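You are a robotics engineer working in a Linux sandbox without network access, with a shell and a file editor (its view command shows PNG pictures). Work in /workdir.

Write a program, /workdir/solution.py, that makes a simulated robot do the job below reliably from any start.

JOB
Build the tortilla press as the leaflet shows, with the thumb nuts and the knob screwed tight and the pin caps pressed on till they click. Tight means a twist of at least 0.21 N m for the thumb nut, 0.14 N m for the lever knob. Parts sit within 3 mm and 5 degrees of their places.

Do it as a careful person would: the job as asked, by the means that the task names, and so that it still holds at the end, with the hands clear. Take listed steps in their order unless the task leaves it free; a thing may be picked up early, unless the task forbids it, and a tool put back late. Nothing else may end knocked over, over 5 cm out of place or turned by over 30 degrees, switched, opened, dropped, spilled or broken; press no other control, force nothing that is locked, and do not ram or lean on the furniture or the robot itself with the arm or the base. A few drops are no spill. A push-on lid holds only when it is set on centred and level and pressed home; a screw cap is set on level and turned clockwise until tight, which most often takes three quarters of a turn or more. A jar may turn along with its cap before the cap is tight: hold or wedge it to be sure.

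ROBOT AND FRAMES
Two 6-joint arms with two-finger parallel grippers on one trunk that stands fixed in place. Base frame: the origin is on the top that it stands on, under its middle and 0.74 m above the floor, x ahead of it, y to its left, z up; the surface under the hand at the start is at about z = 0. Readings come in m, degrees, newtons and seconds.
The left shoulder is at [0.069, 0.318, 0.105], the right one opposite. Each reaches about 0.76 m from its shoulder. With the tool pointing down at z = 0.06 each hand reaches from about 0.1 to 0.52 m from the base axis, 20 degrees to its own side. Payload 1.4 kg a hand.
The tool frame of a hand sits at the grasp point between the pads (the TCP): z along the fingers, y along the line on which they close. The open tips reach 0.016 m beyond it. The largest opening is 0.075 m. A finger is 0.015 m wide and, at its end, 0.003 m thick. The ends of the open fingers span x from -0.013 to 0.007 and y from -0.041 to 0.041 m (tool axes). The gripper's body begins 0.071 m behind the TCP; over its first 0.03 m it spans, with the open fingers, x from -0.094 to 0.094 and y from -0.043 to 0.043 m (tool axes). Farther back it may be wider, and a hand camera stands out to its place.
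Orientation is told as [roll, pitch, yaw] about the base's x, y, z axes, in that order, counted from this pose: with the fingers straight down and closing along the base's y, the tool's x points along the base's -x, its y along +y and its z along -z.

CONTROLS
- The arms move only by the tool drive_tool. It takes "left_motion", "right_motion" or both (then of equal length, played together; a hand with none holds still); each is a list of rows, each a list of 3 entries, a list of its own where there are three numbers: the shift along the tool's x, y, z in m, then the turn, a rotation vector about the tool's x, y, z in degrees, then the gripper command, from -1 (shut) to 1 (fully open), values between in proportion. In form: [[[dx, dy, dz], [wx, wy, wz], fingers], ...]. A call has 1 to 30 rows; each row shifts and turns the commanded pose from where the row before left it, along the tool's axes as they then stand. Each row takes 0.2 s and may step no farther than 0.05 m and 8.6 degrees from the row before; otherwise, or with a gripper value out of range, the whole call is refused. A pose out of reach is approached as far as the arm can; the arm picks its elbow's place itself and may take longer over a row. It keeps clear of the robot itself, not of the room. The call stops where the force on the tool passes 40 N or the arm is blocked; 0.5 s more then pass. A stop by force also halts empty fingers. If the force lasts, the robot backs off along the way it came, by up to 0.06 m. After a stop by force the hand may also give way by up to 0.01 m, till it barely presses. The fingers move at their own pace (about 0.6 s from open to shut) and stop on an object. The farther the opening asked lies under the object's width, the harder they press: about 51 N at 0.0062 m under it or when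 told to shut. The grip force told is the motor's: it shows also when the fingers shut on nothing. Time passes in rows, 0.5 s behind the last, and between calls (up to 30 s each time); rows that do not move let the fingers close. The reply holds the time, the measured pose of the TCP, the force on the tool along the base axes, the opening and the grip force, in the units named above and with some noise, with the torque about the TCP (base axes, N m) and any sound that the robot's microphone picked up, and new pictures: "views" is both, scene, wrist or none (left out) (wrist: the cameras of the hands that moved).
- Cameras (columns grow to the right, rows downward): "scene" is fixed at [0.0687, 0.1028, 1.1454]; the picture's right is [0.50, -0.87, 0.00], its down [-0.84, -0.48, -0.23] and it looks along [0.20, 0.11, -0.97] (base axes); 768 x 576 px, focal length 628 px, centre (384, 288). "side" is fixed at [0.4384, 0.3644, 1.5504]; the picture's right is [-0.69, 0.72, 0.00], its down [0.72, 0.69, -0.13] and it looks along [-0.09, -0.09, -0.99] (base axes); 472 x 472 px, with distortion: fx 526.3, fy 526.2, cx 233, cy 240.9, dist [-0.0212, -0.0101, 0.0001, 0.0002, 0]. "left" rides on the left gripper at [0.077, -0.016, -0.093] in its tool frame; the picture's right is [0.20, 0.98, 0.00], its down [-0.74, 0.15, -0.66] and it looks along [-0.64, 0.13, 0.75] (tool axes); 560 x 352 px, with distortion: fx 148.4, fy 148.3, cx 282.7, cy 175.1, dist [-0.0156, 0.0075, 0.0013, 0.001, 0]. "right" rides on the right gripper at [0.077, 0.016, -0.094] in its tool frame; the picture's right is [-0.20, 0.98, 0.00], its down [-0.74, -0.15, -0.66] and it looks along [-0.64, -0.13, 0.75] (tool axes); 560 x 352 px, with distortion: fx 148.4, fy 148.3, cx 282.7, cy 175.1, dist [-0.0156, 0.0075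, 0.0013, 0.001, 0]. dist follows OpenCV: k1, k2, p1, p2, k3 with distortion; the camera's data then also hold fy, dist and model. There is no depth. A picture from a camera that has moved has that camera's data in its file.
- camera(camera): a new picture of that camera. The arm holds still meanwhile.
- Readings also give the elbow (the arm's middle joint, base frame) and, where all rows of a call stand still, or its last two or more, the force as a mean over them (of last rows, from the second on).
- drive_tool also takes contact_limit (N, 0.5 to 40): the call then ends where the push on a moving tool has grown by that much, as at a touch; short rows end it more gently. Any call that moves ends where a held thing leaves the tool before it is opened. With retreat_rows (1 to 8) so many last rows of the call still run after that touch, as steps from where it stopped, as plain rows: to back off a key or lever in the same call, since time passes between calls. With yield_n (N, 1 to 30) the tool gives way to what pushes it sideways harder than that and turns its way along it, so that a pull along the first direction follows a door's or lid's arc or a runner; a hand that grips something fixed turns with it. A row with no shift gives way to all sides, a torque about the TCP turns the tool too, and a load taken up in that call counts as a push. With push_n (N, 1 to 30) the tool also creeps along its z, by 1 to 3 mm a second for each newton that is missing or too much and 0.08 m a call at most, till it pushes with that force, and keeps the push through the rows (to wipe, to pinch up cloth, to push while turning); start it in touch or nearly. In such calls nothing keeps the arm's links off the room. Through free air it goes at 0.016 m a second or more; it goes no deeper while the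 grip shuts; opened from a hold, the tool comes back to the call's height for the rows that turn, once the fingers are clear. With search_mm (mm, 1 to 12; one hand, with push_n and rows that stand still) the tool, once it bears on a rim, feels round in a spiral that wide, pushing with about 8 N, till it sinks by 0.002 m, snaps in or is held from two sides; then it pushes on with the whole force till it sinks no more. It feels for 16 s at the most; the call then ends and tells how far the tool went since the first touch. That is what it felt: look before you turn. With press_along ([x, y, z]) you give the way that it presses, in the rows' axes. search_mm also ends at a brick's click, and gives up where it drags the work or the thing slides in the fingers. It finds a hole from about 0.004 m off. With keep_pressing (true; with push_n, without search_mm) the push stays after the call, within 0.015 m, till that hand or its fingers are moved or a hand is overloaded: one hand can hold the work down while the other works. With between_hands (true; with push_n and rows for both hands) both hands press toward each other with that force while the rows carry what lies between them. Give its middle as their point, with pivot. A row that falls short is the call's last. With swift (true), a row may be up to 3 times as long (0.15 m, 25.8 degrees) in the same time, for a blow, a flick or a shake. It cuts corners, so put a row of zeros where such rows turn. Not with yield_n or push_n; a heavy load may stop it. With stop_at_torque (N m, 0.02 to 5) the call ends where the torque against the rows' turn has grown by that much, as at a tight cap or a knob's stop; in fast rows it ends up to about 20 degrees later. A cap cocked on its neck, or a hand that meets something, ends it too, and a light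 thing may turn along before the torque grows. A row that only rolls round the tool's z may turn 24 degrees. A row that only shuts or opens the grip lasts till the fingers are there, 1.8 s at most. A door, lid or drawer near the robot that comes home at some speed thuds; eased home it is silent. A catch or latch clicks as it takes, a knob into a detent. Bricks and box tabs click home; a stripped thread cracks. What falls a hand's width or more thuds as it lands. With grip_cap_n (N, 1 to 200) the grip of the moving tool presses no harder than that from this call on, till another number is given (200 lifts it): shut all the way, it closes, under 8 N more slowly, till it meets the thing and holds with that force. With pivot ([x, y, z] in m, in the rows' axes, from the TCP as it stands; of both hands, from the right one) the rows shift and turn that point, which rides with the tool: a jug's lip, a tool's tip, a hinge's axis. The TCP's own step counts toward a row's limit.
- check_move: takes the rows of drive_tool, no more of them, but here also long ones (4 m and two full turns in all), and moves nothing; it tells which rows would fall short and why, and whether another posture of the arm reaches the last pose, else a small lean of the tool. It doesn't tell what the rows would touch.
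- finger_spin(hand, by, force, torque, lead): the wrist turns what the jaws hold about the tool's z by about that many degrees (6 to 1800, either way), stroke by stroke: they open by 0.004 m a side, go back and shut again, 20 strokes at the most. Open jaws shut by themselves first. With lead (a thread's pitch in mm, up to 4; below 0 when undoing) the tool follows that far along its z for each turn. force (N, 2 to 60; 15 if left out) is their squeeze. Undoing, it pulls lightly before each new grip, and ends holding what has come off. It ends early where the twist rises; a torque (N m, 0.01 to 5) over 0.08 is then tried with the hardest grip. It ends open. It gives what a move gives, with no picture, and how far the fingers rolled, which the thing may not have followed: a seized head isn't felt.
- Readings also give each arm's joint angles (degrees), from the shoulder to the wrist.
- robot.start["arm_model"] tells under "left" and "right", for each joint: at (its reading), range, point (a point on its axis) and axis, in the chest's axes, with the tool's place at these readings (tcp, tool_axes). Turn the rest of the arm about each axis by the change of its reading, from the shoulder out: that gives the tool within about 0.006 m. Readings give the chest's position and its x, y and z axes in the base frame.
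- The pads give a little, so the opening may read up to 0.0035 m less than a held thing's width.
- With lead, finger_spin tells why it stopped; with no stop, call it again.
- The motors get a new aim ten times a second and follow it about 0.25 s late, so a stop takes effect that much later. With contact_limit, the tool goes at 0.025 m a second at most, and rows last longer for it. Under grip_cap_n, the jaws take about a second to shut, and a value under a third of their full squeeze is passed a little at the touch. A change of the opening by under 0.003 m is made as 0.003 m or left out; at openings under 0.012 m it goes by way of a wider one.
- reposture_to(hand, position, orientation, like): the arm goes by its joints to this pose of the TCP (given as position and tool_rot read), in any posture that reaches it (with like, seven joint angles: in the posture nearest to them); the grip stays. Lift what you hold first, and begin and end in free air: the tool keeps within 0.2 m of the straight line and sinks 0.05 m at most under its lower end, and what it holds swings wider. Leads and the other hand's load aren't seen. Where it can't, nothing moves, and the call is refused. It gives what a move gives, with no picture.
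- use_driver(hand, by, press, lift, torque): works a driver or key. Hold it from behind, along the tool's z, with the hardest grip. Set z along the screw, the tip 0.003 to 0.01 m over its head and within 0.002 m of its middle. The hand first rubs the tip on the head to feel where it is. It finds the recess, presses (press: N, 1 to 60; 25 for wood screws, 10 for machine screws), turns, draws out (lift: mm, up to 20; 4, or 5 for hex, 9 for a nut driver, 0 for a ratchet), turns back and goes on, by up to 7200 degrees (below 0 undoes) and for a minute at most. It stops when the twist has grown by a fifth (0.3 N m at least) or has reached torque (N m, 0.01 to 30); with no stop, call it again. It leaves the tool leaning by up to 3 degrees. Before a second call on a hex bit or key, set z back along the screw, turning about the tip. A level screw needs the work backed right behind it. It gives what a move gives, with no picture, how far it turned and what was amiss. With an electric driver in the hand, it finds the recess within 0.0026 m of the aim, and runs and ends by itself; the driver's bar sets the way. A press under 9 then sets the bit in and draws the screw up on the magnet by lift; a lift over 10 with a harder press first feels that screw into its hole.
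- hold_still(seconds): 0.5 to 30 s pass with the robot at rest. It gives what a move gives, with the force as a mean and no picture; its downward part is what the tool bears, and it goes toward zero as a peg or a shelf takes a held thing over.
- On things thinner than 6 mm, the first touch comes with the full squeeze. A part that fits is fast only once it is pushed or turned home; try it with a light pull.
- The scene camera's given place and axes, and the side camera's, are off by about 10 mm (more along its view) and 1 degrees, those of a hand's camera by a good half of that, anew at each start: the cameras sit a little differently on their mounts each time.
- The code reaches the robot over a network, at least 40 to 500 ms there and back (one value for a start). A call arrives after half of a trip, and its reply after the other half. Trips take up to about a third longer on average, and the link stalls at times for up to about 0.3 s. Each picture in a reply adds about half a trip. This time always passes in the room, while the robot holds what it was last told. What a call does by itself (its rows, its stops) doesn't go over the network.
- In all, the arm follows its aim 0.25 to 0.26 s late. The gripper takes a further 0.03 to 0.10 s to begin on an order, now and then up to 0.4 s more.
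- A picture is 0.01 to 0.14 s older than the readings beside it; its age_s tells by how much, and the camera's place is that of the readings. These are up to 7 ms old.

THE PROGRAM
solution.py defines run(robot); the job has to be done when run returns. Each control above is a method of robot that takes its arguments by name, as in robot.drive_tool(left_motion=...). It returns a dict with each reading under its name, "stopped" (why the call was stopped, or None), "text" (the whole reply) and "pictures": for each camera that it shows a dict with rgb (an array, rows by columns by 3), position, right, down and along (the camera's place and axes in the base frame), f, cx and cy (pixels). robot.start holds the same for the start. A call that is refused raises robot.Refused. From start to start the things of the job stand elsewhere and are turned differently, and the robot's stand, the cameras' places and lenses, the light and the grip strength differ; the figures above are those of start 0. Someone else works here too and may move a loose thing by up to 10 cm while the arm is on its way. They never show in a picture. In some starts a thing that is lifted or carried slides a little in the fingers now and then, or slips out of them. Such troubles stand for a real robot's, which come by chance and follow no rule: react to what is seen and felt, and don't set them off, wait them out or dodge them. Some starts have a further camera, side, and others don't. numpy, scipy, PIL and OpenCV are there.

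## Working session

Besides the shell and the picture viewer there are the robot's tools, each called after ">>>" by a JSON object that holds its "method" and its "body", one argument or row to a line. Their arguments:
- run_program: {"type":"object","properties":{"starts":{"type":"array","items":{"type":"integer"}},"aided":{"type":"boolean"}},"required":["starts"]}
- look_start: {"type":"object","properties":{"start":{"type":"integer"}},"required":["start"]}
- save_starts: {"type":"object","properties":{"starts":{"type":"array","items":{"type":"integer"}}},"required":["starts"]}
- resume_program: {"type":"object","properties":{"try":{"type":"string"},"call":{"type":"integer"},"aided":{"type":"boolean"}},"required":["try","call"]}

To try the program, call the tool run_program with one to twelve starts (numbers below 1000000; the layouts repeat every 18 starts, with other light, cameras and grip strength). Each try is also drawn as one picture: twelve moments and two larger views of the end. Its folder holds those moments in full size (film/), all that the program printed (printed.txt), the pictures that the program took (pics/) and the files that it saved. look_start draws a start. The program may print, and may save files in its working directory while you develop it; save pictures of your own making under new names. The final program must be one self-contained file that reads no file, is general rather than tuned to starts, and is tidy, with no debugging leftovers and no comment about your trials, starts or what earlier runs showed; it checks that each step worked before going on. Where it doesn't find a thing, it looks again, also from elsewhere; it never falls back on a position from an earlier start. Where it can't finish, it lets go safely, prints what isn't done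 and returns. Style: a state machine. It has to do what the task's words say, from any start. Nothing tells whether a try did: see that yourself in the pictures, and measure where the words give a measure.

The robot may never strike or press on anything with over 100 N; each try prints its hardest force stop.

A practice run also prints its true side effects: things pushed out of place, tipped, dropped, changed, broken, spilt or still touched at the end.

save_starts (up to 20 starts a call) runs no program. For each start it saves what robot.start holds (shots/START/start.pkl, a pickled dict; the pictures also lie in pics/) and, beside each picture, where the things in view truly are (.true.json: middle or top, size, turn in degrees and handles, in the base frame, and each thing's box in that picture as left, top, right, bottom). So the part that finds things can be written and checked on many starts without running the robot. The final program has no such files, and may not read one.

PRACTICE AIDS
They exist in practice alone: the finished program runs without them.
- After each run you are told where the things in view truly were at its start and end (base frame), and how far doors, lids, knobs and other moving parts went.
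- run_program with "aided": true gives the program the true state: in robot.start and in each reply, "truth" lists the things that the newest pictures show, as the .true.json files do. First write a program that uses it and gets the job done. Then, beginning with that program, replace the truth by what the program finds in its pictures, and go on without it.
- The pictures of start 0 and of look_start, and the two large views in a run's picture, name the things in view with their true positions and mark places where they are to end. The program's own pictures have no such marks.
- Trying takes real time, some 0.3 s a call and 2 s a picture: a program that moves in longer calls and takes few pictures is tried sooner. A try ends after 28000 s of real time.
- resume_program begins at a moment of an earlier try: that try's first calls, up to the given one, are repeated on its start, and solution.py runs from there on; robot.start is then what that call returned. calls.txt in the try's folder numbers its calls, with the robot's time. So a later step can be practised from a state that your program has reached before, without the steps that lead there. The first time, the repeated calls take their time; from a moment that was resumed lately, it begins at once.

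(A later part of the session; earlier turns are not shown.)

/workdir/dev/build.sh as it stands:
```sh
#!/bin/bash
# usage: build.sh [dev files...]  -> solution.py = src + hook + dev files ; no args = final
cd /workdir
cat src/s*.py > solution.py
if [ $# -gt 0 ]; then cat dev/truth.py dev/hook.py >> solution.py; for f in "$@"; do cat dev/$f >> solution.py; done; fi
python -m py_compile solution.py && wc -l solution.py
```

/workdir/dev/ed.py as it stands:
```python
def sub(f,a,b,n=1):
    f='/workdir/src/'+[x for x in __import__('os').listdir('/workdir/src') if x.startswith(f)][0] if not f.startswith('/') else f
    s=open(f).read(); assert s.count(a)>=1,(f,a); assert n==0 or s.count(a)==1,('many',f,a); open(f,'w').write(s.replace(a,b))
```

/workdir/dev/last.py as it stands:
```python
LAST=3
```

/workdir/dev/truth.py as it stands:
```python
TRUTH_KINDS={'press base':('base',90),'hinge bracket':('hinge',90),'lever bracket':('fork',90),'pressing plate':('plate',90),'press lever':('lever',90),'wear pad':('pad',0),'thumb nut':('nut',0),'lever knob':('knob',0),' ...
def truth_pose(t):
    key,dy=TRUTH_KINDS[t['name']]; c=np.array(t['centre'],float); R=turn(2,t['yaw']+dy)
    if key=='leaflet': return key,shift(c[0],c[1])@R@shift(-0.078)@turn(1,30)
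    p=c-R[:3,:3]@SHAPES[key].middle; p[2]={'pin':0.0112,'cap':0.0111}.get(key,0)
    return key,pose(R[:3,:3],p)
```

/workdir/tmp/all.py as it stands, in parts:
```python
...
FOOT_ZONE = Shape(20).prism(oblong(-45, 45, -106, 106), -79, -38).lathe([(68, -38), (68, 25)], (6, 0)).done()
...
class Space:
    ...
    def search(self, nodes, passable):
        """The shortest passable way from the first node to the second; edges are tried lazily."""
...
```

```bash
cd /workdir; echo 'LAST=99
LEAFLET=[s for s in LEAFLET if s.kind!="nut"]' > dev/last.py; dev/build.sh last.py x16.py; cat > dev/sum.sh <<'E'
#!/bin/bash
# sum.sh RUN [start] : one-screen digest of a run's logs
for d in /workdir/runs/$1_start${2:-*}; do echo "== $d $(tail -1 $d/log.txt | cut -d' ' -f1,2)"
grep -a "STATE \(tick\|recover\|press\|give\|fini\)\|MOVE \|SHORT\|LEFT\|TROUBLE\|STROKE\|FORGET\|Error\|stopped in\|out of reach\|heard\|thud" $d/log.txt | python3 -c "
import sys,re
o=''
for l in sys.stdin:
    c=l.split()[0][1:]; b=l.split('] ',1)[-1].strip(); w=b.split()
    if w[0]=='MOVE': o+=f' {c}:{w[1][0].upper()}{w[2]}'+('~' if 'relay' in b else '')
    elif w[0]=='SHORT': o+=f' s{float(w[1]):.1f}/{float(w[3]):.1f}'
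    elif w[0]=='LEFT': o+=f' L{float(w[2]):.1f}'+('' if w[1]=='True' else '?')
    elif w[0]=='STROKE': o+='' if w[3]=='None' else f' T{w[2]}'
    elif b.startswith('STATE tick'): o+=' ['+b[15:]+']\n'*0
    elif w[0]=='STATE': o+=' '+w[1].upper()
    elif w[0] in('TROUBLE','FORGET'): o+=f'\n  {c} {b[:110]}\n   '
    elif 'torque' in b and 'stopped in' in b: pass
    elif 'heard' in b: o+=' ('+re.search(r'heard: [^|]*',b)[0][7:].strip()+')'
    else: o+=f'\n  {c} '+(re.search(r'(stopped in|(left|right) hand out of reach).*',b) or re.search('.*',b))[0][:150].replace('approached as far as the arm can','')+'\n   '
print(o.replace('\n   \n','\n'))"
done
E
chmod +x dev/sum.sh; dev/sum.sh 031 6
```

```text
2590 solution.py
== /workdir/runs/031_start6 [182 436s]
 46:R0.2 s0.2/1.4 L0.9 [lever bracket 74:R0.48 s0.2/0.7 L0.9 [hinge bracket 106:R0.0 s-0.1/0.3 L0.2 T2229 T2230 L0.2 [thumb nut 1
```

>>> {"method": "run_program", "body": {
  "starts": [0,1,4,6,13,15],
  "aided": true
}}

```text
start 0: the program ran to its end; ended at 201 s after 98 calls; force stops 0; side effects: none; picture: runs/033_start0/film.png
truly, at the start (base frame, m): press base middle [0.37, 0.25, 0.021], turned -91.0 degrees; hinge bracket middle [0.162, 0.366, 0.025], turned -104.0 degrees; lever bracket middle [0.341, -0.159, 0.046], turned -69.0 degrees; pressing plate middle [0.347, 0.669, 0.031], turned -42.0 degrees; pivot pin middle [0.359, 0.415, 0.011], turned 58.0 degrees; wear pad middle [0.125, -0.096, 0.009], turned -30.0 degrees; press lever middle [0.53, -0.119, 0.017], turned -110.0 degrees; pivot pin middle [0.414, 0.44, 0.011], turned 58.0 degrees; thumb nut middle [0.142, 0.226, 0.008], turned -70.0 degrees; thumb nut middle [0.489, 0.38, 0.008], turned -109.0 degrees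; thumb nut middle [0.274, 0.102, 0.008], turned -142.0 degrees; thumb nut middle [0.338, 0.037, 0.008], turned 151.0 degrees; pin cap middle [0.459, 0.111, 0.011], turned -25.0 degrees; pin cap middle [0.358, 0.126, 0.011], turned -25.0 degrees; lever knob middle [0.086, 0.078, 0.017], turned -128.0 degrees; pin rest middle [0.391, 0.418, 0.007], turned -66.0 degrees
truly, at the end (base frame, m): press base middle [0.37, 0.25, 0.021], turned -91.0 degrees; hinge bracket middle [0.162, 0.366, 0.025], turned -104.0 degrees; lever bracket middle [0.252, 0.251, 0.072], turned -91.0 degrees; pressing plate middle [0.347, 0.669, 0.031], turned -42.0 degrees; pivot pin middle [0.359, 0.415, 0.011], turned 58.0 degrees; wear pad middle [0.125, -0.096, 0.009], turned -30.0 degrees; press lever middle [0.53, -0.119, 0.017], turned -110.0 degrees; pivot pin middle [0.414, 0.44, 0.011], turned 58.0 degrees; thumb nut middle [0.142, 0.226, 0.008], turned -70.0 degrees; thumb nut middle [0.489, 0.38, 0.008], turned -109.0 degrees; thumb nut middle [0.274, 0.102, 0.008], turned -142.0 degrees; thumb nut middle [0.338, 0.037, 0.008], turned 151.0 degrees; pin cap middle [0.459, 0.111, 0.011], turned -25.0 degrees; pin cap middle [0.358, 0.126, 0.011], turned -25.0 degrees; lever knob middle [0.086, 0.078, 0.017], turned -128.0 degrees; pin rest middle [0.391, 0.418, 0.007], turned -66.0 degrees
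lever bracket: done
hinge bracket: no grip takes the hinge to its place
hinge bracket: no grip takes the hinge to its place
hinge bracket: no grip takes the hinge to its place
hinge bracket: no grip takes the hinge to its place
hinge bracket: no grip takes the hinge to its place
hinge bracket: no grip takes the hinge to its place
hinge bracket: no grip takes the hinge to its place
hinge bracket: no grip takes the hinge to its place
hinge bracket: no grip takes the hinge to its place
hinge bracket: no grip takes the hinge to its place
hinge bracket: no grip takes the hinge to its place
Not done: hinge bracket, plate, hinge pin, hinge cap, wear pad, lever, lever pin, lever cap, knob

start 1: the program ran to its end; ended at 735 s after 308 calls; force stops 0; side effects: none; picture: runs/033_start1/film.png
truly, at the start (base frame, m): press base middle [0.366, -0.252, 0.021], turned -81.0 degrees; hinge bracket middle [0.184, -0.089, 0.025], turned 177.0 degrees; lever bracket middle [0.128, -0.477, 0.046], turned 133.0 degrees; pressing plate middle [0.47, 0.142, 0.031], turned -73.0 degrees; pivot pin middle [0.321, -0.054, 0.011], turned 45.0 degrees; wear pad middle [0.147, -0.26, 0.009], turned -79.0 degrees; press lever middle [0.519, -0.637, 0.017], turned 15.0 degrees; pivot pin middle [0.38, -0.042, 0.011], turned 45.0 degrees; thumb nut middle [0.469, -0.031, 0.008], turned 79.0 degrees; thumb nut middle [0.192, 0.006, 0.008], turned -84.0 degrees; thumb nut middle [0.425, -0.512, 0.008], turned 156.0 degrees; thumb nut middle [0.161, -0.379, 0.008], turned -85.0 degrees; pin cap middle [0.257, -0.4, 0.011], turned -3.0 degrees; pin cap middle [0.473, -0.414, 0.011], turned -25.0 degrees; lever knob middle [0.237, -0.461, 0.017], turned 1.0 degrees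; pin rest middle [0.352, -0.059, 0.007], turned -79.0 degrees
truly, at the end (base frame, m): press base middle [0.366, -0.252, 0.021], turned -81.0 degrees; hinge bracket middle [0.482, -0.234, 0.051], turned 99.0 degrees; lever bracket middle [0.249, -0.27, 0.072], turned -81.0 degrees; pressing plate middle [0.386, -0.25, 0.057], turned -81.0 degrees; pivot pin middle [0.324, -0.054, 0.011], turned 44.0 degrees; wear pad middle [0.147, -0.26, 0.009], turned -79.0 degrees; press lever middle [0.519, -0.637, 0.017], turned 15.0 degrees; pivot pin middle [0.482, -0.231, 0.061], turned 8.0 degrees; thumb nut middle [0.469, -0.031, 0.008], turned 79.0 degrees; thumb nut middle [0.276, -0.008, 0.008], turned -84.0 degrees; thumb nut middle [0.425, -0.512, 0.008], turned 156.0 degrees; thumb nut middle [0.161, -0.379, 0.008], turned -85.0 degrees; pin cap middle [0.257, -0.4, 0.011], turned -3.0 degrees; pin cap middle [0.486, -0.262, 0.061], turned 8.0 degrees; lever knob middle [0.237, -0.461, 0.017], turned 1.0 degrees; pin rest middle [0.356, -0.058, 0.007], turned -77.0 degrees
lever bracket: done
hinge bracket: done
plate: the plate slipped out of the fingers
plate: done
hinge pin: done
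hinge cap: done
wear pad: the right arm did not get through: stopped in row 15 (right hand): the arm was blocked (arm near the robot's body); the commanded pose is now the measured one
wear pad: the right arm did not get through: it fell short
wear pad: the right arm did not get through: it fell short
wear pad: the right arm did not get through: it fell short
wear pad: the right arm did not get through: it fell short
wear pad: the right arm did not get through: it fell short
wear pad: the right arm did not get through: it fell short
wear pad: the right arm did not get through: it fell short
wear pad: the right arm did not get through: it fell short
wear pad: the right arm did not get through: it fell short
Not done: wear pad, lever, lever pin, lever cap, knob

start 4: the program ran to its end; ended at 625 s after 287 calls; force stops 0; side effects: press hinge pin is still touched; picture: runs/033_start4/film.png
truly, at the start (base frame, m): press base middle [0.365, 0.055, 0.021], turned -90.0 degrees; hinge bracket middle [0.225, 0.415, 0.025], turned 111.0 degrees; lever bracket middle [0.156, -0.19, 0.046], turned -176.0 degrees; pressing plate middle [0.489, 0.477, 0.031], turned 1.0 degrees; pivot pin middle [0.428, 0.251, 0.011], turned 21.0 degrees; wear pad middle [0.372, -0.251, 0.009], turned -128.0 degrees; press lever middle [0.372, -0.432, 0.017], turned 69.0 degrees; pivot pin middle [0.487, 0.238, 0.011], turned 21.0 degrees; thumb nut middle [0.113, 0.098, 0.008], turned 131.0 degrees; thumb nut middle [0.399, -0.151, 0.008], turned -117.0 degrees; thumb nut middle [0.2, -0.133, 0.008], turned -106.0 degrees; thumb nut middle [0.516, -0.252, 0.008], turned 173.0 degrees; pin cap middle [0.231, -0.089, 0.011], turned -30.0 degrees; pin cap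 middle [0.306, -0.087, 0.011], turned -23.0 degrees; lever knob middle [0.458, -0.12, 0.017], turned 1.0 degrees; pin rest middle [0.455, 0.234, 0.007], turned -103.0 degrees
truly, at the end (base frame, m): press base middle [0.365, 0.055, 0.021], turned -90.0 degrees; hinge bracket middle [0.484, 0.054, 0.051], turned 90.0 degrees; lever bracket middle [0.247, 0.055, 0.072], turned -90.0 degrees; pressing plate middle [0.387, 0.055, 0.057], turned -90.0 degrees; pivot pin middle [0.489, 0.114, 0.059], turned 0.0 degrees; wear pad middle [0.372, -0.251, 0.009], turned -128.0 degrees; press lever middle [0.372, -0.432, 0.017], turned 69.0 degrees; pivot pin middle [0.487, 0.238, 0.011], turned 19.0 degrees; thumb nut middle [0.113, 0.098, 0.008], turned 131.0 degrees; thumb nut middle [0.399, -0.151, 0.008], turned -117.0 degrees; thumb nut middle [0.2, -0.133, 0.008], turned -106.0 degrees; thumb nut middle [0.516, -0.252, 0.008], turned 173.0 degrees; pin cap middle [0.231, -0.089, 0.011], turned -30.0 degrees; pin cap middle [0.306, -0.087, 0.011], turned -23.0 degrees; lever knob middle [0.458, -0.12, 0.017], turned 1.0 degrees; pin rest middle [0.455, 0.234, 0.007], turned -103.0 degrees
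lever bracket: the fork does not go into its place
lever bracket: done
hinge bracket: done
plate: done
hinge pin: the pin does not go into its place
hinge pin: there is no place for the pin
hinge pin: there is no place for the pin
hinge pin: there is no place for the pin
hinge pin: there is no place for the pin
hinge pin: there is no place for the pin
hinge pin: there is no place for the pin
hinge pin: there is no place for the pin
hinge pin: there is no place for the pin
hinge pin: there is no place for the pin
hinge pin: there is no place for the pin
hinge pin: there is no place for the pin
hinge pin: there is no place for the pin
hinge pin: there is no place for the pin
hinge pin: there is no place for the pin
hinge pin: there is no place for the pin
hinge pin: there is no place for the pin
hinge pin: there is no place for the pin
hinge pin: there is no place for the pin
hinge pin: there is no place for the pin
Not done: hinge pin, hinge cap, wear pad, lever, lever pin, lever cap, knob

start 6: the program ran to its end; ended at 1111 s after 489 calls; force stops 0; side effects: none; picture: runs/033_start6/film.png
truly, at the start (base frame, m): press base middle [0.365, -0.045, 0.021], turned -90.0 degrees; hinge bracket middle [0.098, 0.13, 0.025], turned -179.0 degrees; lever bracket middle [0.339, -0.306, 0.046], turned 89.0 degrees; pressing plate middle [0.545, 0.386, 0.031], turned -18.0 degrees; pivot pin middle [0.315, 0.15, 0.011], turned 30.0 degrees; wear pad middle [0.203, -0.248, 0.009], turned -31.0 degrees; press lever middle [0.323, -0.529, 0.017], turned 67.0 degrees; pivot pin middle [0.375, 0.147, 0.011], turned 30.0 degrees; thumb nut middle [0.332, 0.293, 0.008], turned -10.0 degrees; thumb nut middle [0.449, 0.118, 0.008], turned -14.0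 degrees; thumb nut middle [0.449, -0.247, 0.008], turned 88.0 degrees; thumb nut middle [0.561, -0.43, 0.008], turned -166.0 degrees; pin cap middle [0.289, -0.215, 0.011], turned -31.0 degrees; pin cap middle [0.404, -0.182, 0.011], turned -35.0 degrees; lever knob middle [0.458, -0.41, 0.017], turned -22.0 degrees; pin rest middle [0.344, 0.137, 0.007], turned -93.0 degrees
truly, at the end (base frame, m): press base middle [0.365, -0.045, 0.021], turned -90.0 degrees; hinge bracket middle [0.482, -0.046, 0.051], turned 90.0 degrees; lever bracket middle [0.247, -0.046, 0.072], turned 90.0 degrees; pressing plate middle [0.385, -0.046, 0.057], turned -90.0 degrees; pivot pin middle [0.482, -0.044, 0.061], turned 0.0 degrees; wear pad middle [0.355, -0.047, 0.085], turned 0.0 degrees; press lever middle [0.357, -0.046, 0.11], turned -90.0 degrees; pivot pin middle [0.247, -0.043, 0.103], turned 0.0 degrees; thumb nut middle [0.332, 0.293, 0.008], turned -10.0 degrees; thumb nut middle [0.449, 0.118, 0.008], turned -14.0 degrees; thumb nut middle [0.449, -0.247, 0.008], turned 88.0 degrees; thumb nut middle [0.561, -0.43, 0.008], turned -166.0 degrees; pin cap middle [0.482, -0.075, 0.061], turned 0.0 degrees; pin cap middle [0.247, -0.075, 0.103], turned 180.0 degrees; lever knob middle [0.464, -0.046, 0.132], turned 25.0 degrees
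lever bracket: done
hinge bracket: done
plate: done
hinge pin: done
hinge cap: done
wear pad: done
lever: done
lever pin: done
lever cap: done
knob: done
The tortilla press is built.

start 13: the program ran to its end; ended at 1036 s after 450 calls; force stops 0; side effects: none; picture: runs/033_start13/film.png
truly, at the start (base frame, m): press base middle [0.311, 0.042, 0.021], turned -84.0 degrees; hinge bracket middle [0.194, 0.382, 0.025], turned -180.0 degrees; lever bracket middle [0.233, -0.162, 0.046], turned -6.0 degrees; pressing plate middle [0.459, 0.417, 0.031], turned -88.0 degrees; pivot pin middle [0.376, 0.227, 0.011], turned 50.0 degrees; wear pad middle [0.299, -0.251, 0.009], turned 5.0 degrees; press lever middle [0.261, -0.462, 0.017], turned 143.0 degrees; pivot pin middle [0.433, 0.244, 0.011], turned 50.0 degrees; thumb nut middle [0.205, 0.195, 0.008], turned 153.0 degrees; thumb nut middle [0.509, 0.155, 0.008], turned 55.0 degrees; thumb nut middle [0.118, -0.195, 0.008], turned -166.0 degrees; thumb nut middle [0.407, -0.22, 0.008], turned -107.0 degrees; pin cap middle [0.261, -0.109, 0.011], turned -24.0 degrees; pin cap middle [0.374, -0.132, 0.011], turned -42.0 degrees; lever knob middle [0.474, -0.286, 0.017], turned 180.0 degrees; pin rest middle [0.408, 0.225, 0.007], turned -73.0 degrees
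truly, at the end (base frame, m): press base middle [0.311, 0.042, 0.021], turned -84.0 degrees; hinge bracket middle [0.428, 0.054, 0.051], turned 96.0 degrees; lever bracket middle [0.193, 0.03, 0.072], turned -84.0 degrees; pressing plate middle [0.331, 0.044, 0.057], turned -83.0 degrees; pivot pin middle [0.193, 0.033, 0.103], turned -175.0 degrees; wear pad middle [0.301, 0.04, 0.085], turned 6.0 degrees; press lever middle [0.302, 0.04, 0.11], turned -85.0 degrees; pivot pin middle [0.427, 0.057, 0.061], turned -174.0 degrees; thumb nut middle [0.205, 0.195, 0.008], turned 153.0 degrees; thumb nut middle [0.509, 0.155, 0.008], turned 55.0 degrees; thumb nut middle [0.118, -0.195, 0.008], turned -166.0 degrees; thumb nut middle [0.407, -0.22, 0.008], turned -107.0 degrees; pin cap middle [0.431, 0.026, 0.061], turned 6.0 degrees; lever knob middle [0.408, 0.049, 0.132], turned -130.0 degrees
lever bracket: done
hinge bracket: done
plate: the left hand cannot reach there
plate: done
hinge pin: done
hinge cap: done
wear pad: done
lever: done
lever pin: done
lever cap: done
knob: done
The tortilla press is built.

start 15: the program ran to its end; ended at 211 s after 85 calls; force stops 0; side effects: none; picture: runs/033_start15/film.png
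truly, at the start (base frame, m): press base middle [0.3, -0.023, 0.021], turned -90.0 degrees; hinge bracket middle [0.177, 0.325, 0.025], turned -117.0 degrees; lever bracket middle [0.448, -0.282, 0.046], turned 3.0 degrees; pressing plate middle [0.454, 0.435, 0.031], turned 13.0 degrees; pivot pin middle [0.277, 0.175, 0.011], turned 44.0 degrees; wear pad middle [0.42, -0.464, 0.009], turned -161.0 degrees; press lever middle [0.19, -0.449, 0.017], turned -85.0 degrees; pivot pin middle [0.336, 0.185, 0.011], turned 44.0 degrees; thumb nut middle [0.203, 0.148, 0.008], turned 163.0 degrees; thumb nut middle [0.395, 0.155, 0.008], turned -46.0 degrees; thumb nut middle [0.331, -0.26, 0.008], turned -22.0 degrees; thumb nut middle [0.443, -0.196, 0.008], turned -123.0 degrees; pin cap middle [0.26, -0.187, 0.011], turned -49.0 degrees; pin cap middle [0.321, -0.197, 0.011], turned -53.0 degrees; lever knob middle [0.221, -0.299, 0.017], turned -66.0 degrees; pin rest middle [0.309, 0.169, 0.007], turned -80.0 degrees
truly, at the end (base frame, m): press base middle [0.3, -0.023, 0.021], turned -90.0 degrees; hinge bracket middle [0.177, 0.325, 0.025], turned -117.0 degrees; lever bracket middle [0.182, -0.023, 0.072], turned -90.0 degrees; pressing plate middle [0.454, 0.435, 0.031], turned 13.0 degrees; pivot pin middle [0.277, 0.175, 0.011], turned 44.0 degrees; wear pad middle [0.42, -0.464, 0.009], turned -161.0 degrees; press lever middle [0.19, -0.449, 0.017], turned -85.0 degrees; pivot pin middle [0.336, 0.185, 0.011], turned 44.0 degrees; thumb nut middle [0.203, 0.148, 0.008], turned 163.0 degrees; thumb nut middle [0.395, 0.155, 0.008], turned -46.0 degrees; thumb nut middle [0.331, -0.26, 0.008], turned -22.0 degrees; thumb nut middle [0.443, -0.196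, 0.008], turned -123.0 degrees; pin cap middle [0.335, -0.147, 0.011], turned -55.0 degrees; pin cap middle [0.321, -0.197, 0.011], turned -53.0 degrees; lever knob middle [0.221, -0.299, 0.017], turned -66.0 degrees; pin rest middle [0.309, 0.169, 0.007], turned -80.0 degrees
lever bracket: done
hinge bracket: no grip takes the hinge to its place
hinge bracket: no grip takes the hinge to its place
hinge bracket: no grip takes the hinge to its place
hinge bracket: no grip takes the hinge to its place
hinge bracket: no grip takes the hinge to its place
hinge bracket: no grip takes the hinge to its place
hinge bracket: no grip takes the hinge to its place
hinge bracket: no grip takes the hinge to its place
hinge bracket: no grip takes the hinge to its place
hinge bracket: no grip takes the hinge to its place
hinge bracket: no grip takes the hinge to its place
Not done: hinge bracket, plate, hinge pin, hinge cap, wear pad, lever, lever pin, lever cap, knob
```

```bash
cd /workdir
dev/sum.sh 033 | grep -v "TROUBLE no grip\|there is no place" | awk '!(/^ *(RECOVER)? *$/)' | cut -c1-420
```

```text
== /workdir/runs/033_start0 [98 184s]
 45:R0.46~ 64:L0.14 s0.2/0.5 L0.5 [lever bracket
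    GIVE_UP
== /workdir/runs/033_start1 [308 735s]
  24 FORGET nut [186.88   6.29   7.8 ]
  26 FORGET nut [253.37  -4.68   7.8 ]
    39:R0.12 s-0.2/0.6 L1.1 [lever bracket 71:R0.14 s0.1/1.0 L1.1 [hinge bracket 97:L1.16~
  108 stopped in row 1 (left hand): the held thing left the tool; the commanded pose is now the measured one stopped in row 1 (left hand): the held thing le
  108 FORGET plate [473.83 141.83  35.3 ]
  108 TROUBLE the plate slipped out of the fingers
    RECOVER 120:R1.81~ 143:R0.11 s0.2/0.9 L0.6 [plate 176:R0.32 s50.1/50.9 s0.4/2.5 L2.0 [hinge pin 230:R3.1 s0.1/1.2 (snap) L1.4 [hinge cap 278:R8.7~
  280 stopped in row 15 (right hand): the arm was blocked (arm near the robot's body); the commanded pose is now the measured one right hand out of reach, a
  280 TROUBLE the right arm did not get through: stopped in row 15 (right hand): the arm was blocked (arm near the r
    RECOVER 281:R9.84~
  283 right hand out of reach, : row 1 (row 1: the arm would meet the robot's body; short by 0.006 m and 0.0 degrees)
  283 TROUBLE the right arm did not get through: it fell short
    RECOVER 284:R11.73~
  286 right hand out of reach, : row 1 (row 1: the arm would meet the robot's body; short by 0.011 m and 0.0 degrees)
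  286 TROUBLE the right arm did not get through: it fell short
    RECOVER 287:R14.07~
  289 right hand out of reach, : row 1 (row 1: the arm would meet the robot's body; short by 0.012 m and 0.0 degrees)
  289 TROUBLE the right arm did not get through: it fell short
    RECOVER 290:R15.63~
  292 right hand out of reach, : row 1 (row 1: the arm would meet the robot's body; short by 0.012 m and 0.0 degrees)
  292 TROUBLE the right arm did not get through: it fell short
    RECOVER 293:R17.71~
  295 right hand out of reach, : row 1 (row 1: the arm would meet the robot's body; short by 0.012 m and 0.0 degrees)
  295 TROUBLE the right arm did not get through: it fell short
    RECOVER 296:R19.89~
  298 right hand out of reach, : row 1 (row 1: the arm would meet the robot's body; short by 0.01 m and 0.0 degrees)
  298 TROUBLE the right arm did not get through: it fell short
    RECOVER 299:R21.6~
  301 right hand out of reach, : row 1 (row 1: the arm would meet the robot's body; short by 0.011 m and 0.0 degrees)
  301 TROUBLE the right arm did not get through: it fell short
    RECOVER 302:R23.45~
  304 right hand out of reach, : row 1 (row 1: the arm would meet the robot's body; short by 0.012 m and 0.0 degrees)
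  304 TROUBLE the right arm did not get through: it fell short
    RECOVER 305:R25.4~
  307 right hand out of reach, : row 1 (row 1: the arm would meet the robot's body; short by 0.012 m and 0.0 degrees)
  307 TROUBLE the right arm did not get through: it fell short
    RECOVER 308:R27.38~ GIVE_UP
== /workdir/runs/033_start13 [450 1036s]
  31 FORGET hinge [190.78 376.44  24.82]
    37:R0.21 s-0.0/0.3 L0.4 [lever bracket 60:L0.27 s0.5/1.0 L0.7 [hinge bracket 92:L0.08 s15.3/32.1 s15.8/32.1
  119 TROUBLE the left hand cannot reach there
    RECOVER 128:L2.63 s15.5/32.3 s-0.1/0.8 L1.3 [plate 161:L1.0 s0.4/1.6 L1.8 [hinge pin 192:R3.96 s0.9/1.5 (snap) L1.1 [hinge cap 233:R0.12 s0.1/0.4 L0.6 [wear pad 261:R0.54 s7.0/25.7 s0.1/0.4 L0.7 [lever 293:L1.02 s0.4/1.0 L1.2 [lever pin 319:R1.76 s0.4/0.4 (snap) L1.2 [lever cap 358:R0.45 s3.7/4.2 s-0.4/0.5 L0.9 T2159 T2162 L1.4 [knob FINISH
== /workdir/runs/033_start15 [85 192s]
  38 FORGET cap [ 256.78 -187.23   11.11]
    50:R0.39 s-0.0/0.8 L1.1 [lever bracket
    GIVE_UP
== /workdir/runs/033_start4 [287 625s]
 41:L0.55 s14.6/15.8 s14.6/15.4 s15.0/16.2
  84 TROUBLE the fork does not go into its place
    RECOVER 93:L0.46 s-0.2/0.7 L0.8 [lever bracket 120:L0.74~ 138:L0.61 s-0.2/0.6 L0.5 [hinge bracket 164:L0.54 s16.3/34.0 s0.9/1.9 L1.4 [plate 208:L0.63 s46.3/46.9 s46.7/47.4 s46.3/46.8
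  268 TROUBLE the pin does not go into its place
    GIVE_UP
== /workdir/runs/033_start6 [489 1111s]
 44:R0.2 s0.4/0.5 L1.3 [lever bracket 70:R0.48 s0.4/0.8 L1.1 [hinge bracket 103:L2.18 s0.0/0.6 L1.2 [plate 139:L1.11 s40.3/43.1 s-1.4/1.7 L1.9 [hinge pin 182:R3.87 s-0.0/0.2 (snap) L0.7 [hinge cap 226:R0.16
  229 FORGET pad [ 208.61 -232.06    8.87]
    233:R0.19 s0.5/0.9 L0.7 [wear pad 258:R0.81~ 278:R0.45 s0.1/1.1 L1.3 [lever 310:L0.9 s47.4/50.4 s-1.6/1.5 L1.5 [lever pin 362:R2.3 s0.9/1.1 (snap) L0.6 [lever cap 408:R0.44 s-0.1/1.9 L1.8 T2168 T2170 L0.9 [knob FINISH
```

View /workdir/runs/033_start6/film.png

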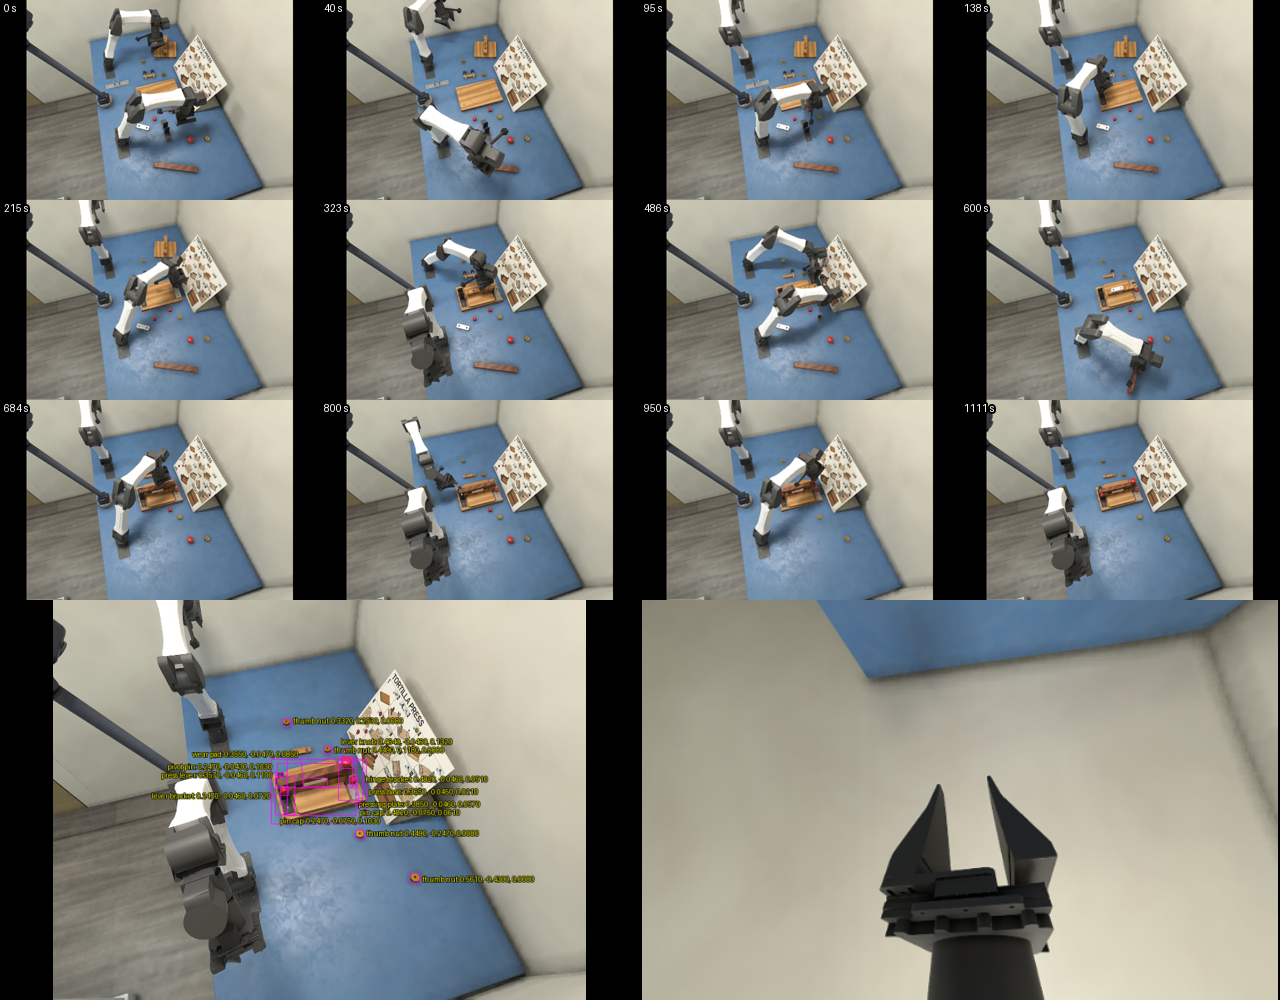

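```bash
cd /workdir; cat > dev/seg.sh <<'E'
#!/bin/bash
# seg.sh RUN START from to [width] : log lines of calls from..to
awk -v a=$3 -v b=$4 '{c=substr($1,2)+0; if(c>=a&&c<=b) print}' /workdir/runs/$1_start$2/log.txt | grep -av "picture\|  row \|PLAN from" | sed "s/ M=[^]]*]//; s/'size': [^]]*], //; s/ head pan.*//; s/ [0-9]*s\]/]/; s/drive_tool //; s/  */ /g; s/\[ /[/g; s/'//g" | cut -c1-${5:-170}
E
chmod +x dev/seg.sh; dev/seg.sh 033 4 50 84 | grep -v "see \(nut\|cap\|pad\|knob\)"
```

```text
[50] l n=14 p=[150.09 -187.35 76.86] lag=[-1.44 -0.01 0.11] dq=[-0.06 0.02 0.2 0.05 0.17 -0.11] F=[-0.9, 4.6, -2.9] w=51.0/0.0 
[51] l n=14 p=[150.51 -188.65 77.33] lag=[0.46 -1.01 0.51] dq=[-0.04 0.06 0.07 -0.11 0.28 -0.08] F=[-0.1, 0.2, -0.1] w=51.0/0.2 
[52] l n=2 p=[150.38 -188.34 77.46] lag=[0.39 0.2 0.2 ] dq=[0.05 -0.09 0.33 -0.28 0.12 -0. ] F=[-0.1, -0.6, 0.5] w=37.4/50.2 {grip_cap_n: 200} 
[53] l n=7 p=[172.54 -177.57 96.83] lag=[-1.02 1.35 -4.92] dq=[-0.17 1.29 1.46 0.88 0.57 -0.26] F=[-1.0, 4.8, -6.0] w=37.4/50.3 
[54] see fork OK 0.46/454 0.46/452 0.46/452 d [-0.4 0.2 0.3 0.2 0.2 0.1] sd [0.44 0.22 0.4 0.16 0.51 0.27] 0.28s
[54] STATE fit lever bracket
[55] l n=13 p=[243.45 54.07 125.77] lag=[-0.51 -1.16 0.7 ] dq=[-0.09 0.69 0.54 0.4 -0.85 0.5 ] F=[1.8, -2.9, -3.6] w=37.4/50.0 
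[56] see base OK 0.44/538 0.44/541 0.44/533 d [-0.8 -1.2 0.1 -0.2 -0. -0.1] sd [0.27 0.25 0.32 0.12 0.12 0.11] 0.31s
[56] see fork OK 0.52/453 0.52/453 0.53/453 d [0.1 0. 0.1 0. -0.1 -0. ] sd [0.33 0.17 0.3 0.12 0.39 0.19] 0.29s
[57] l n=14 p=[243.51 56.97 124.92] lag=[-0.67 1.16 -0.06] dq=[0.03 0.56 0.81 0.59 -0.64 0.2 ] F=[-0.8, 0.3, -2.8] w=37.4/49.7 
[58] l n=14 p=[243.75 56.83 124.73] lag=[-0.35 1.04 -0.24] dq=[0.09 0.49 0.92 0.64 -0.68 0.24] F=[-0.2, -0.3, -3.1] w=37.4/49.8 
[59] l n=14 p=[244.09 56.04 125.82] lag=[0.23 0.19 0.81] dq=[0.19 0.25 0.99 0.53 -0.75 0.23] F=[-0.3, 0.0, -2.9] w=37.4/50.4 
[60] see base MOVED 0.41/545 0.43/532 0.43/534 d [2.7 -0.8 -0.2 0. 0. -0.1] sd [0.27 0.29 0.3 0.13 0.12 0.15] 0.35s
[60] see fork OK 0.51/454 0.53/525 0.51/452 d [0. 0. -0. 0. -0. -0.] sd [0.28 0.15 0.26 0.1 0.33 0.16] 0.32s
[61] l n=14 p=[245.47 53.9 124.21] lag=[-0.68 -0.81 -0.71] dq=[0.02 0.53 0.88 0.61 -0.81 0.22] F=[-0.6, 1.0, -3.5] w=37.4/50.0 
[62] l n=14 p=[246.28 55.09 125.75] lag=[0.19 0.36 0.82] dq=[0.02 0.44 0.78 0.77 -0.62 0.19] F=[0.0, -0.1, -3.3] w=37.4/50.5 
[63] see base OK 0.42/543 0.42/542 0.42/542 d [-0.3 -0.5 -0.1 -0. 0. -0.1] sd [0.25 0.26 0.28 0.13 0.11 0.12] 0.33s
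[63] see fork OK 0.49/454 0.49/452 0.49/452 d [0. -0. -0. 0. -0. -0.] sd [0.25 0.14 0.23 0.09 0.29 0.14] 0.28s
[64] l n=14 p=[246.48 54.24 124.65] lag=[-0.18 -0.8 -0.3 ] dq=[-0.08 0.64 0.67 0.79 -0.63 -0.03] F=[-0.1, 0.9, -3.4] w=37.4/50.2 
[65] see base OK 0.45/544 0.45/542 0.45/541 d [0. 0.2 -0. 0. 0. 0. ] sd [0.22 0.24 0.26 0.12 0.1 0.1 ] 0.35s
[65] see fork OK 0.52/452 0.51/454 0.51/454 d [0. -0. -0. -0. -0. -0.] sd [0.23 0.13 0.21 0.08 0.26 0.13] 0.34s
[66] l n=18 p=[246.91 55.25 117.66] lag=[0.68 -0.53 16.57] dq=[-0.41 -1.1 -1.04 2.55 -0.05 0.75] F=[-1.0, -1.6, 7.1] w=37.4/50.1 
[67] see base MOVED 0.43/552 0.45/549 0.45/554 d [1.6 2.4 -0.3 0. 0. 0.5] sd [0.27 0.29 0.29 0.14 0.11 0.15] 0.31s
[67] see fork OK 0.49/456 0.52/456 0.52/456 d [0.1 -0.1 0. -0. -0.1 0. ] sd [0.21 0.13 0.2 0.08 0.24 0.12] 0.29s
[67] SHORT 14.639821902880291 OFF 15.751888489174195 [-0.51 1.8 14.98 0.67 1.26 -1.15]
[67] TRUTH {name: lever bracket, centre: [0.249, 0.054, 0.087], yaw: -91.0, tilt: 1, foot_top_z: [0.041, 0.133]}
[68] l n=5 p=[247.54 57.57 128.86] lag=[0.83 1.98 3.86] dq=[0.1 -0.56 1.15 0.45 -0.45 0.74] F=[-1.6, 3.1, -4.6] w=37.4/50.3 
[69] see base OK 0.42/533 0.42/533 0.42/535 d [-1.1 -0.9 -0.2 -0. 0.1 -0.2] sd [0.25 0.26 0.29 0.13 0.11 0.12] 0.36s
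[69] see fork OK 0.50/452 0.51/526 0.51/456 d [0.1 -0. 0. -0. -0.1 0. ] sd [0.2 0.13 0.19 0.07 0.23 0.11] 0.18s
[70] l n=14 p=[248.53 56.95 124.92] lag=[1.12 0.72 -0.01] dq=[0.09 0.47 0.88 0.53 -0.48 0.23] F=[0.2, 0.1, -3.1] w=37.4/49.8 
[71] l n=14 p=[247.94 56.16 124.55] lag=[-0.09 -0.41 -0.35] dq=[0.07 0.7 0.67 0.69 -0.64 0.18] F=[-2.3, 3.0, -3.9] w=37.4/49.8 
[72] see base OK 0.43/543 0.44/538 0.44/538 d [0.2 -0.2 0.2 -0. -0. -0. ] sd [0.24 0.25 0.27 0.13 0.11 0.11] 0.24s
[72] see fork OK 0.49/451 0.51/525 0.50/455 d [0. -0. -0. -0. -0. 0.] sd [0.19 0.12 0.18 0.07 0.21 0.11] 0.27s
[73] l n=18 p=[246.51 56.98 117.55] lag=[-0.66 0.14 16.48] dq=[-0.4 -1.19 -0.89 2.63 -0.06 0.85] F=[-1.5, -0.5, 7.3] w=37.4/50.5 
[74] see base OK 0.43/551 0.44/552 0.44/554 d [0.3 0.4 -0.2 0. 0. 0.1] sd [0.25 0.26 0.28 0.13 0.11 0.11] 0.30s
[74] see fork OK 0.49/452 0.50/457 0.51/460 d [0.1 -0. 0. -0. -0.1 0. ] sd [0.19 0.12 0.18 0.07 0.2 0.1 ] 0.28s
[74] SHORT 14.56292620028206 OFF 15.431577244198444 [-0.07 0.18 14.82 0.6 1.16 -0.91]
[74] TRUTH {name: lever bracket, centre: [0.248, 0.055, 0.087], yaw: -91.0, tilt: 1, foot_top_z: [0.041, 0.133]}
[75] l n=5 p=[246.23 56.66 125.03] lag=[-0.37 1.26 0.15] dq=[-0.09 0.18 1.25 0.36 -0.26 0.48] F=[0.0, 1.8, -4.7] w=37.4/50.0 
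[76] see base OK 0.43/528 0.43/532 0.44/534 d [-1.4 -1.6 -0.1 -0.1 0.1 -0.2] sd [0.24 0.26 0.28 0.13 0.11 0.1 ] 0.33s
[76] see fork OK 0.49/451 0.52/525 0.51/456 d [0. -0. 0. -0. -0. 0.] sd [0.18 0.12 0.17 0.06 0.19 0.1 ] 0.34s
[77] l n=14 p=[247.05 55.69 124.7 ] lag=[-0.17 -0.31 -0.26] dq=[0.07 0.54 0.9 0.47 -0.71 0.11] F=[-0.7, -0.2, -3.2] w=37.4/50.0 
[78] see base OK 0.43/546 0.44/543 0.43/546 d [0. 0.2 0.1 0. 0. -0. ] sd [0.23 0.24 0.26 0.12 0.1 0.1 ] 0.31s
[78] see fork OK 0.49/454 0.50/522 0.50/456 d [0. -0. -0. -0. -0. 0.] sd [0.17 0.12 0.17 0.06 0.19 0.09] 0.33s
[79] l n=14 p=[247.2 56.85 124.75] lag=[-0.12 0.97 -0.19] dq=[0.16 0.57 0.87 0.69 -0.69 0.07] F=[-0.1, -1.1, -3.4] w=37.4/50.4 
[80] l n=14 p=[247.31 56.18 124.86] lag=[-0.77 -0.45 -0.06] dq=[-0.12 0.59 0.87 0.7 -0.53 0.03] F=[2.1, 0.0, -5.9] w=37.4/49.7 
[81] see base OK 0.42/543 0.43/539 0.43/543 d [0.2 -0. 0.3 -0. -0. 0. ] sd [0.23 0.25 0.26 0.12 0.1 0.1 ] 0.18s
[81] see fork OK 0.48/455 0.50/524 0.49/458 d [0. -0. -0. -0. -0. 0.] sd [0.17 0.12 0.16 0.06 0.18 0.09] 0.24s
[82] l n=18 p=[246.65 55.81 117.95] lag=[0.26 -0.6 16.79] dq=[-0.44 -1.32 -0.69 2.36 -0.05 0.72] F=[-1.8, -0.8, 8.0] w=37.4/50.0 
[83] see base OK 0.43/553 0.44/555 0.43/557 d [0.5 0.9 -0.2 0. 0. 0.2] sd [0.24 0.25 0.28 0.12 0.1 0.1 ] 0.30s
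[83] see fork OK 0.51/456 0.52/460 0.52/459 d [0. -0. 0. -0. -0. 0.] sd [0.17 0.11 0.16 0.06 0.17 0.09] 0.28s
[83] SHORT 14.96143878314928 OFF 16.238791332656266 [-0.54 1.85 15.23 0.91 1.32 -1. ]
[83] TRUTH {name: lever bracket, centre: [0.249, 0.054, 0.087], yaw: -91.0, tilt: 1, foot_top_z: [0.041, 0.134]}
[84] l n=5 p=[246.58 56.17 125.49] lag=[0.22 0.92 0.57] dq=[-0.17 0.27 1.15 0.5 -0.22 0.39] F=[0.5, 0.6, -3.3] w=37.4/50.0 
[84] TROUBLE the fork does not go into its place
[84] STATE recover lever bracket
```

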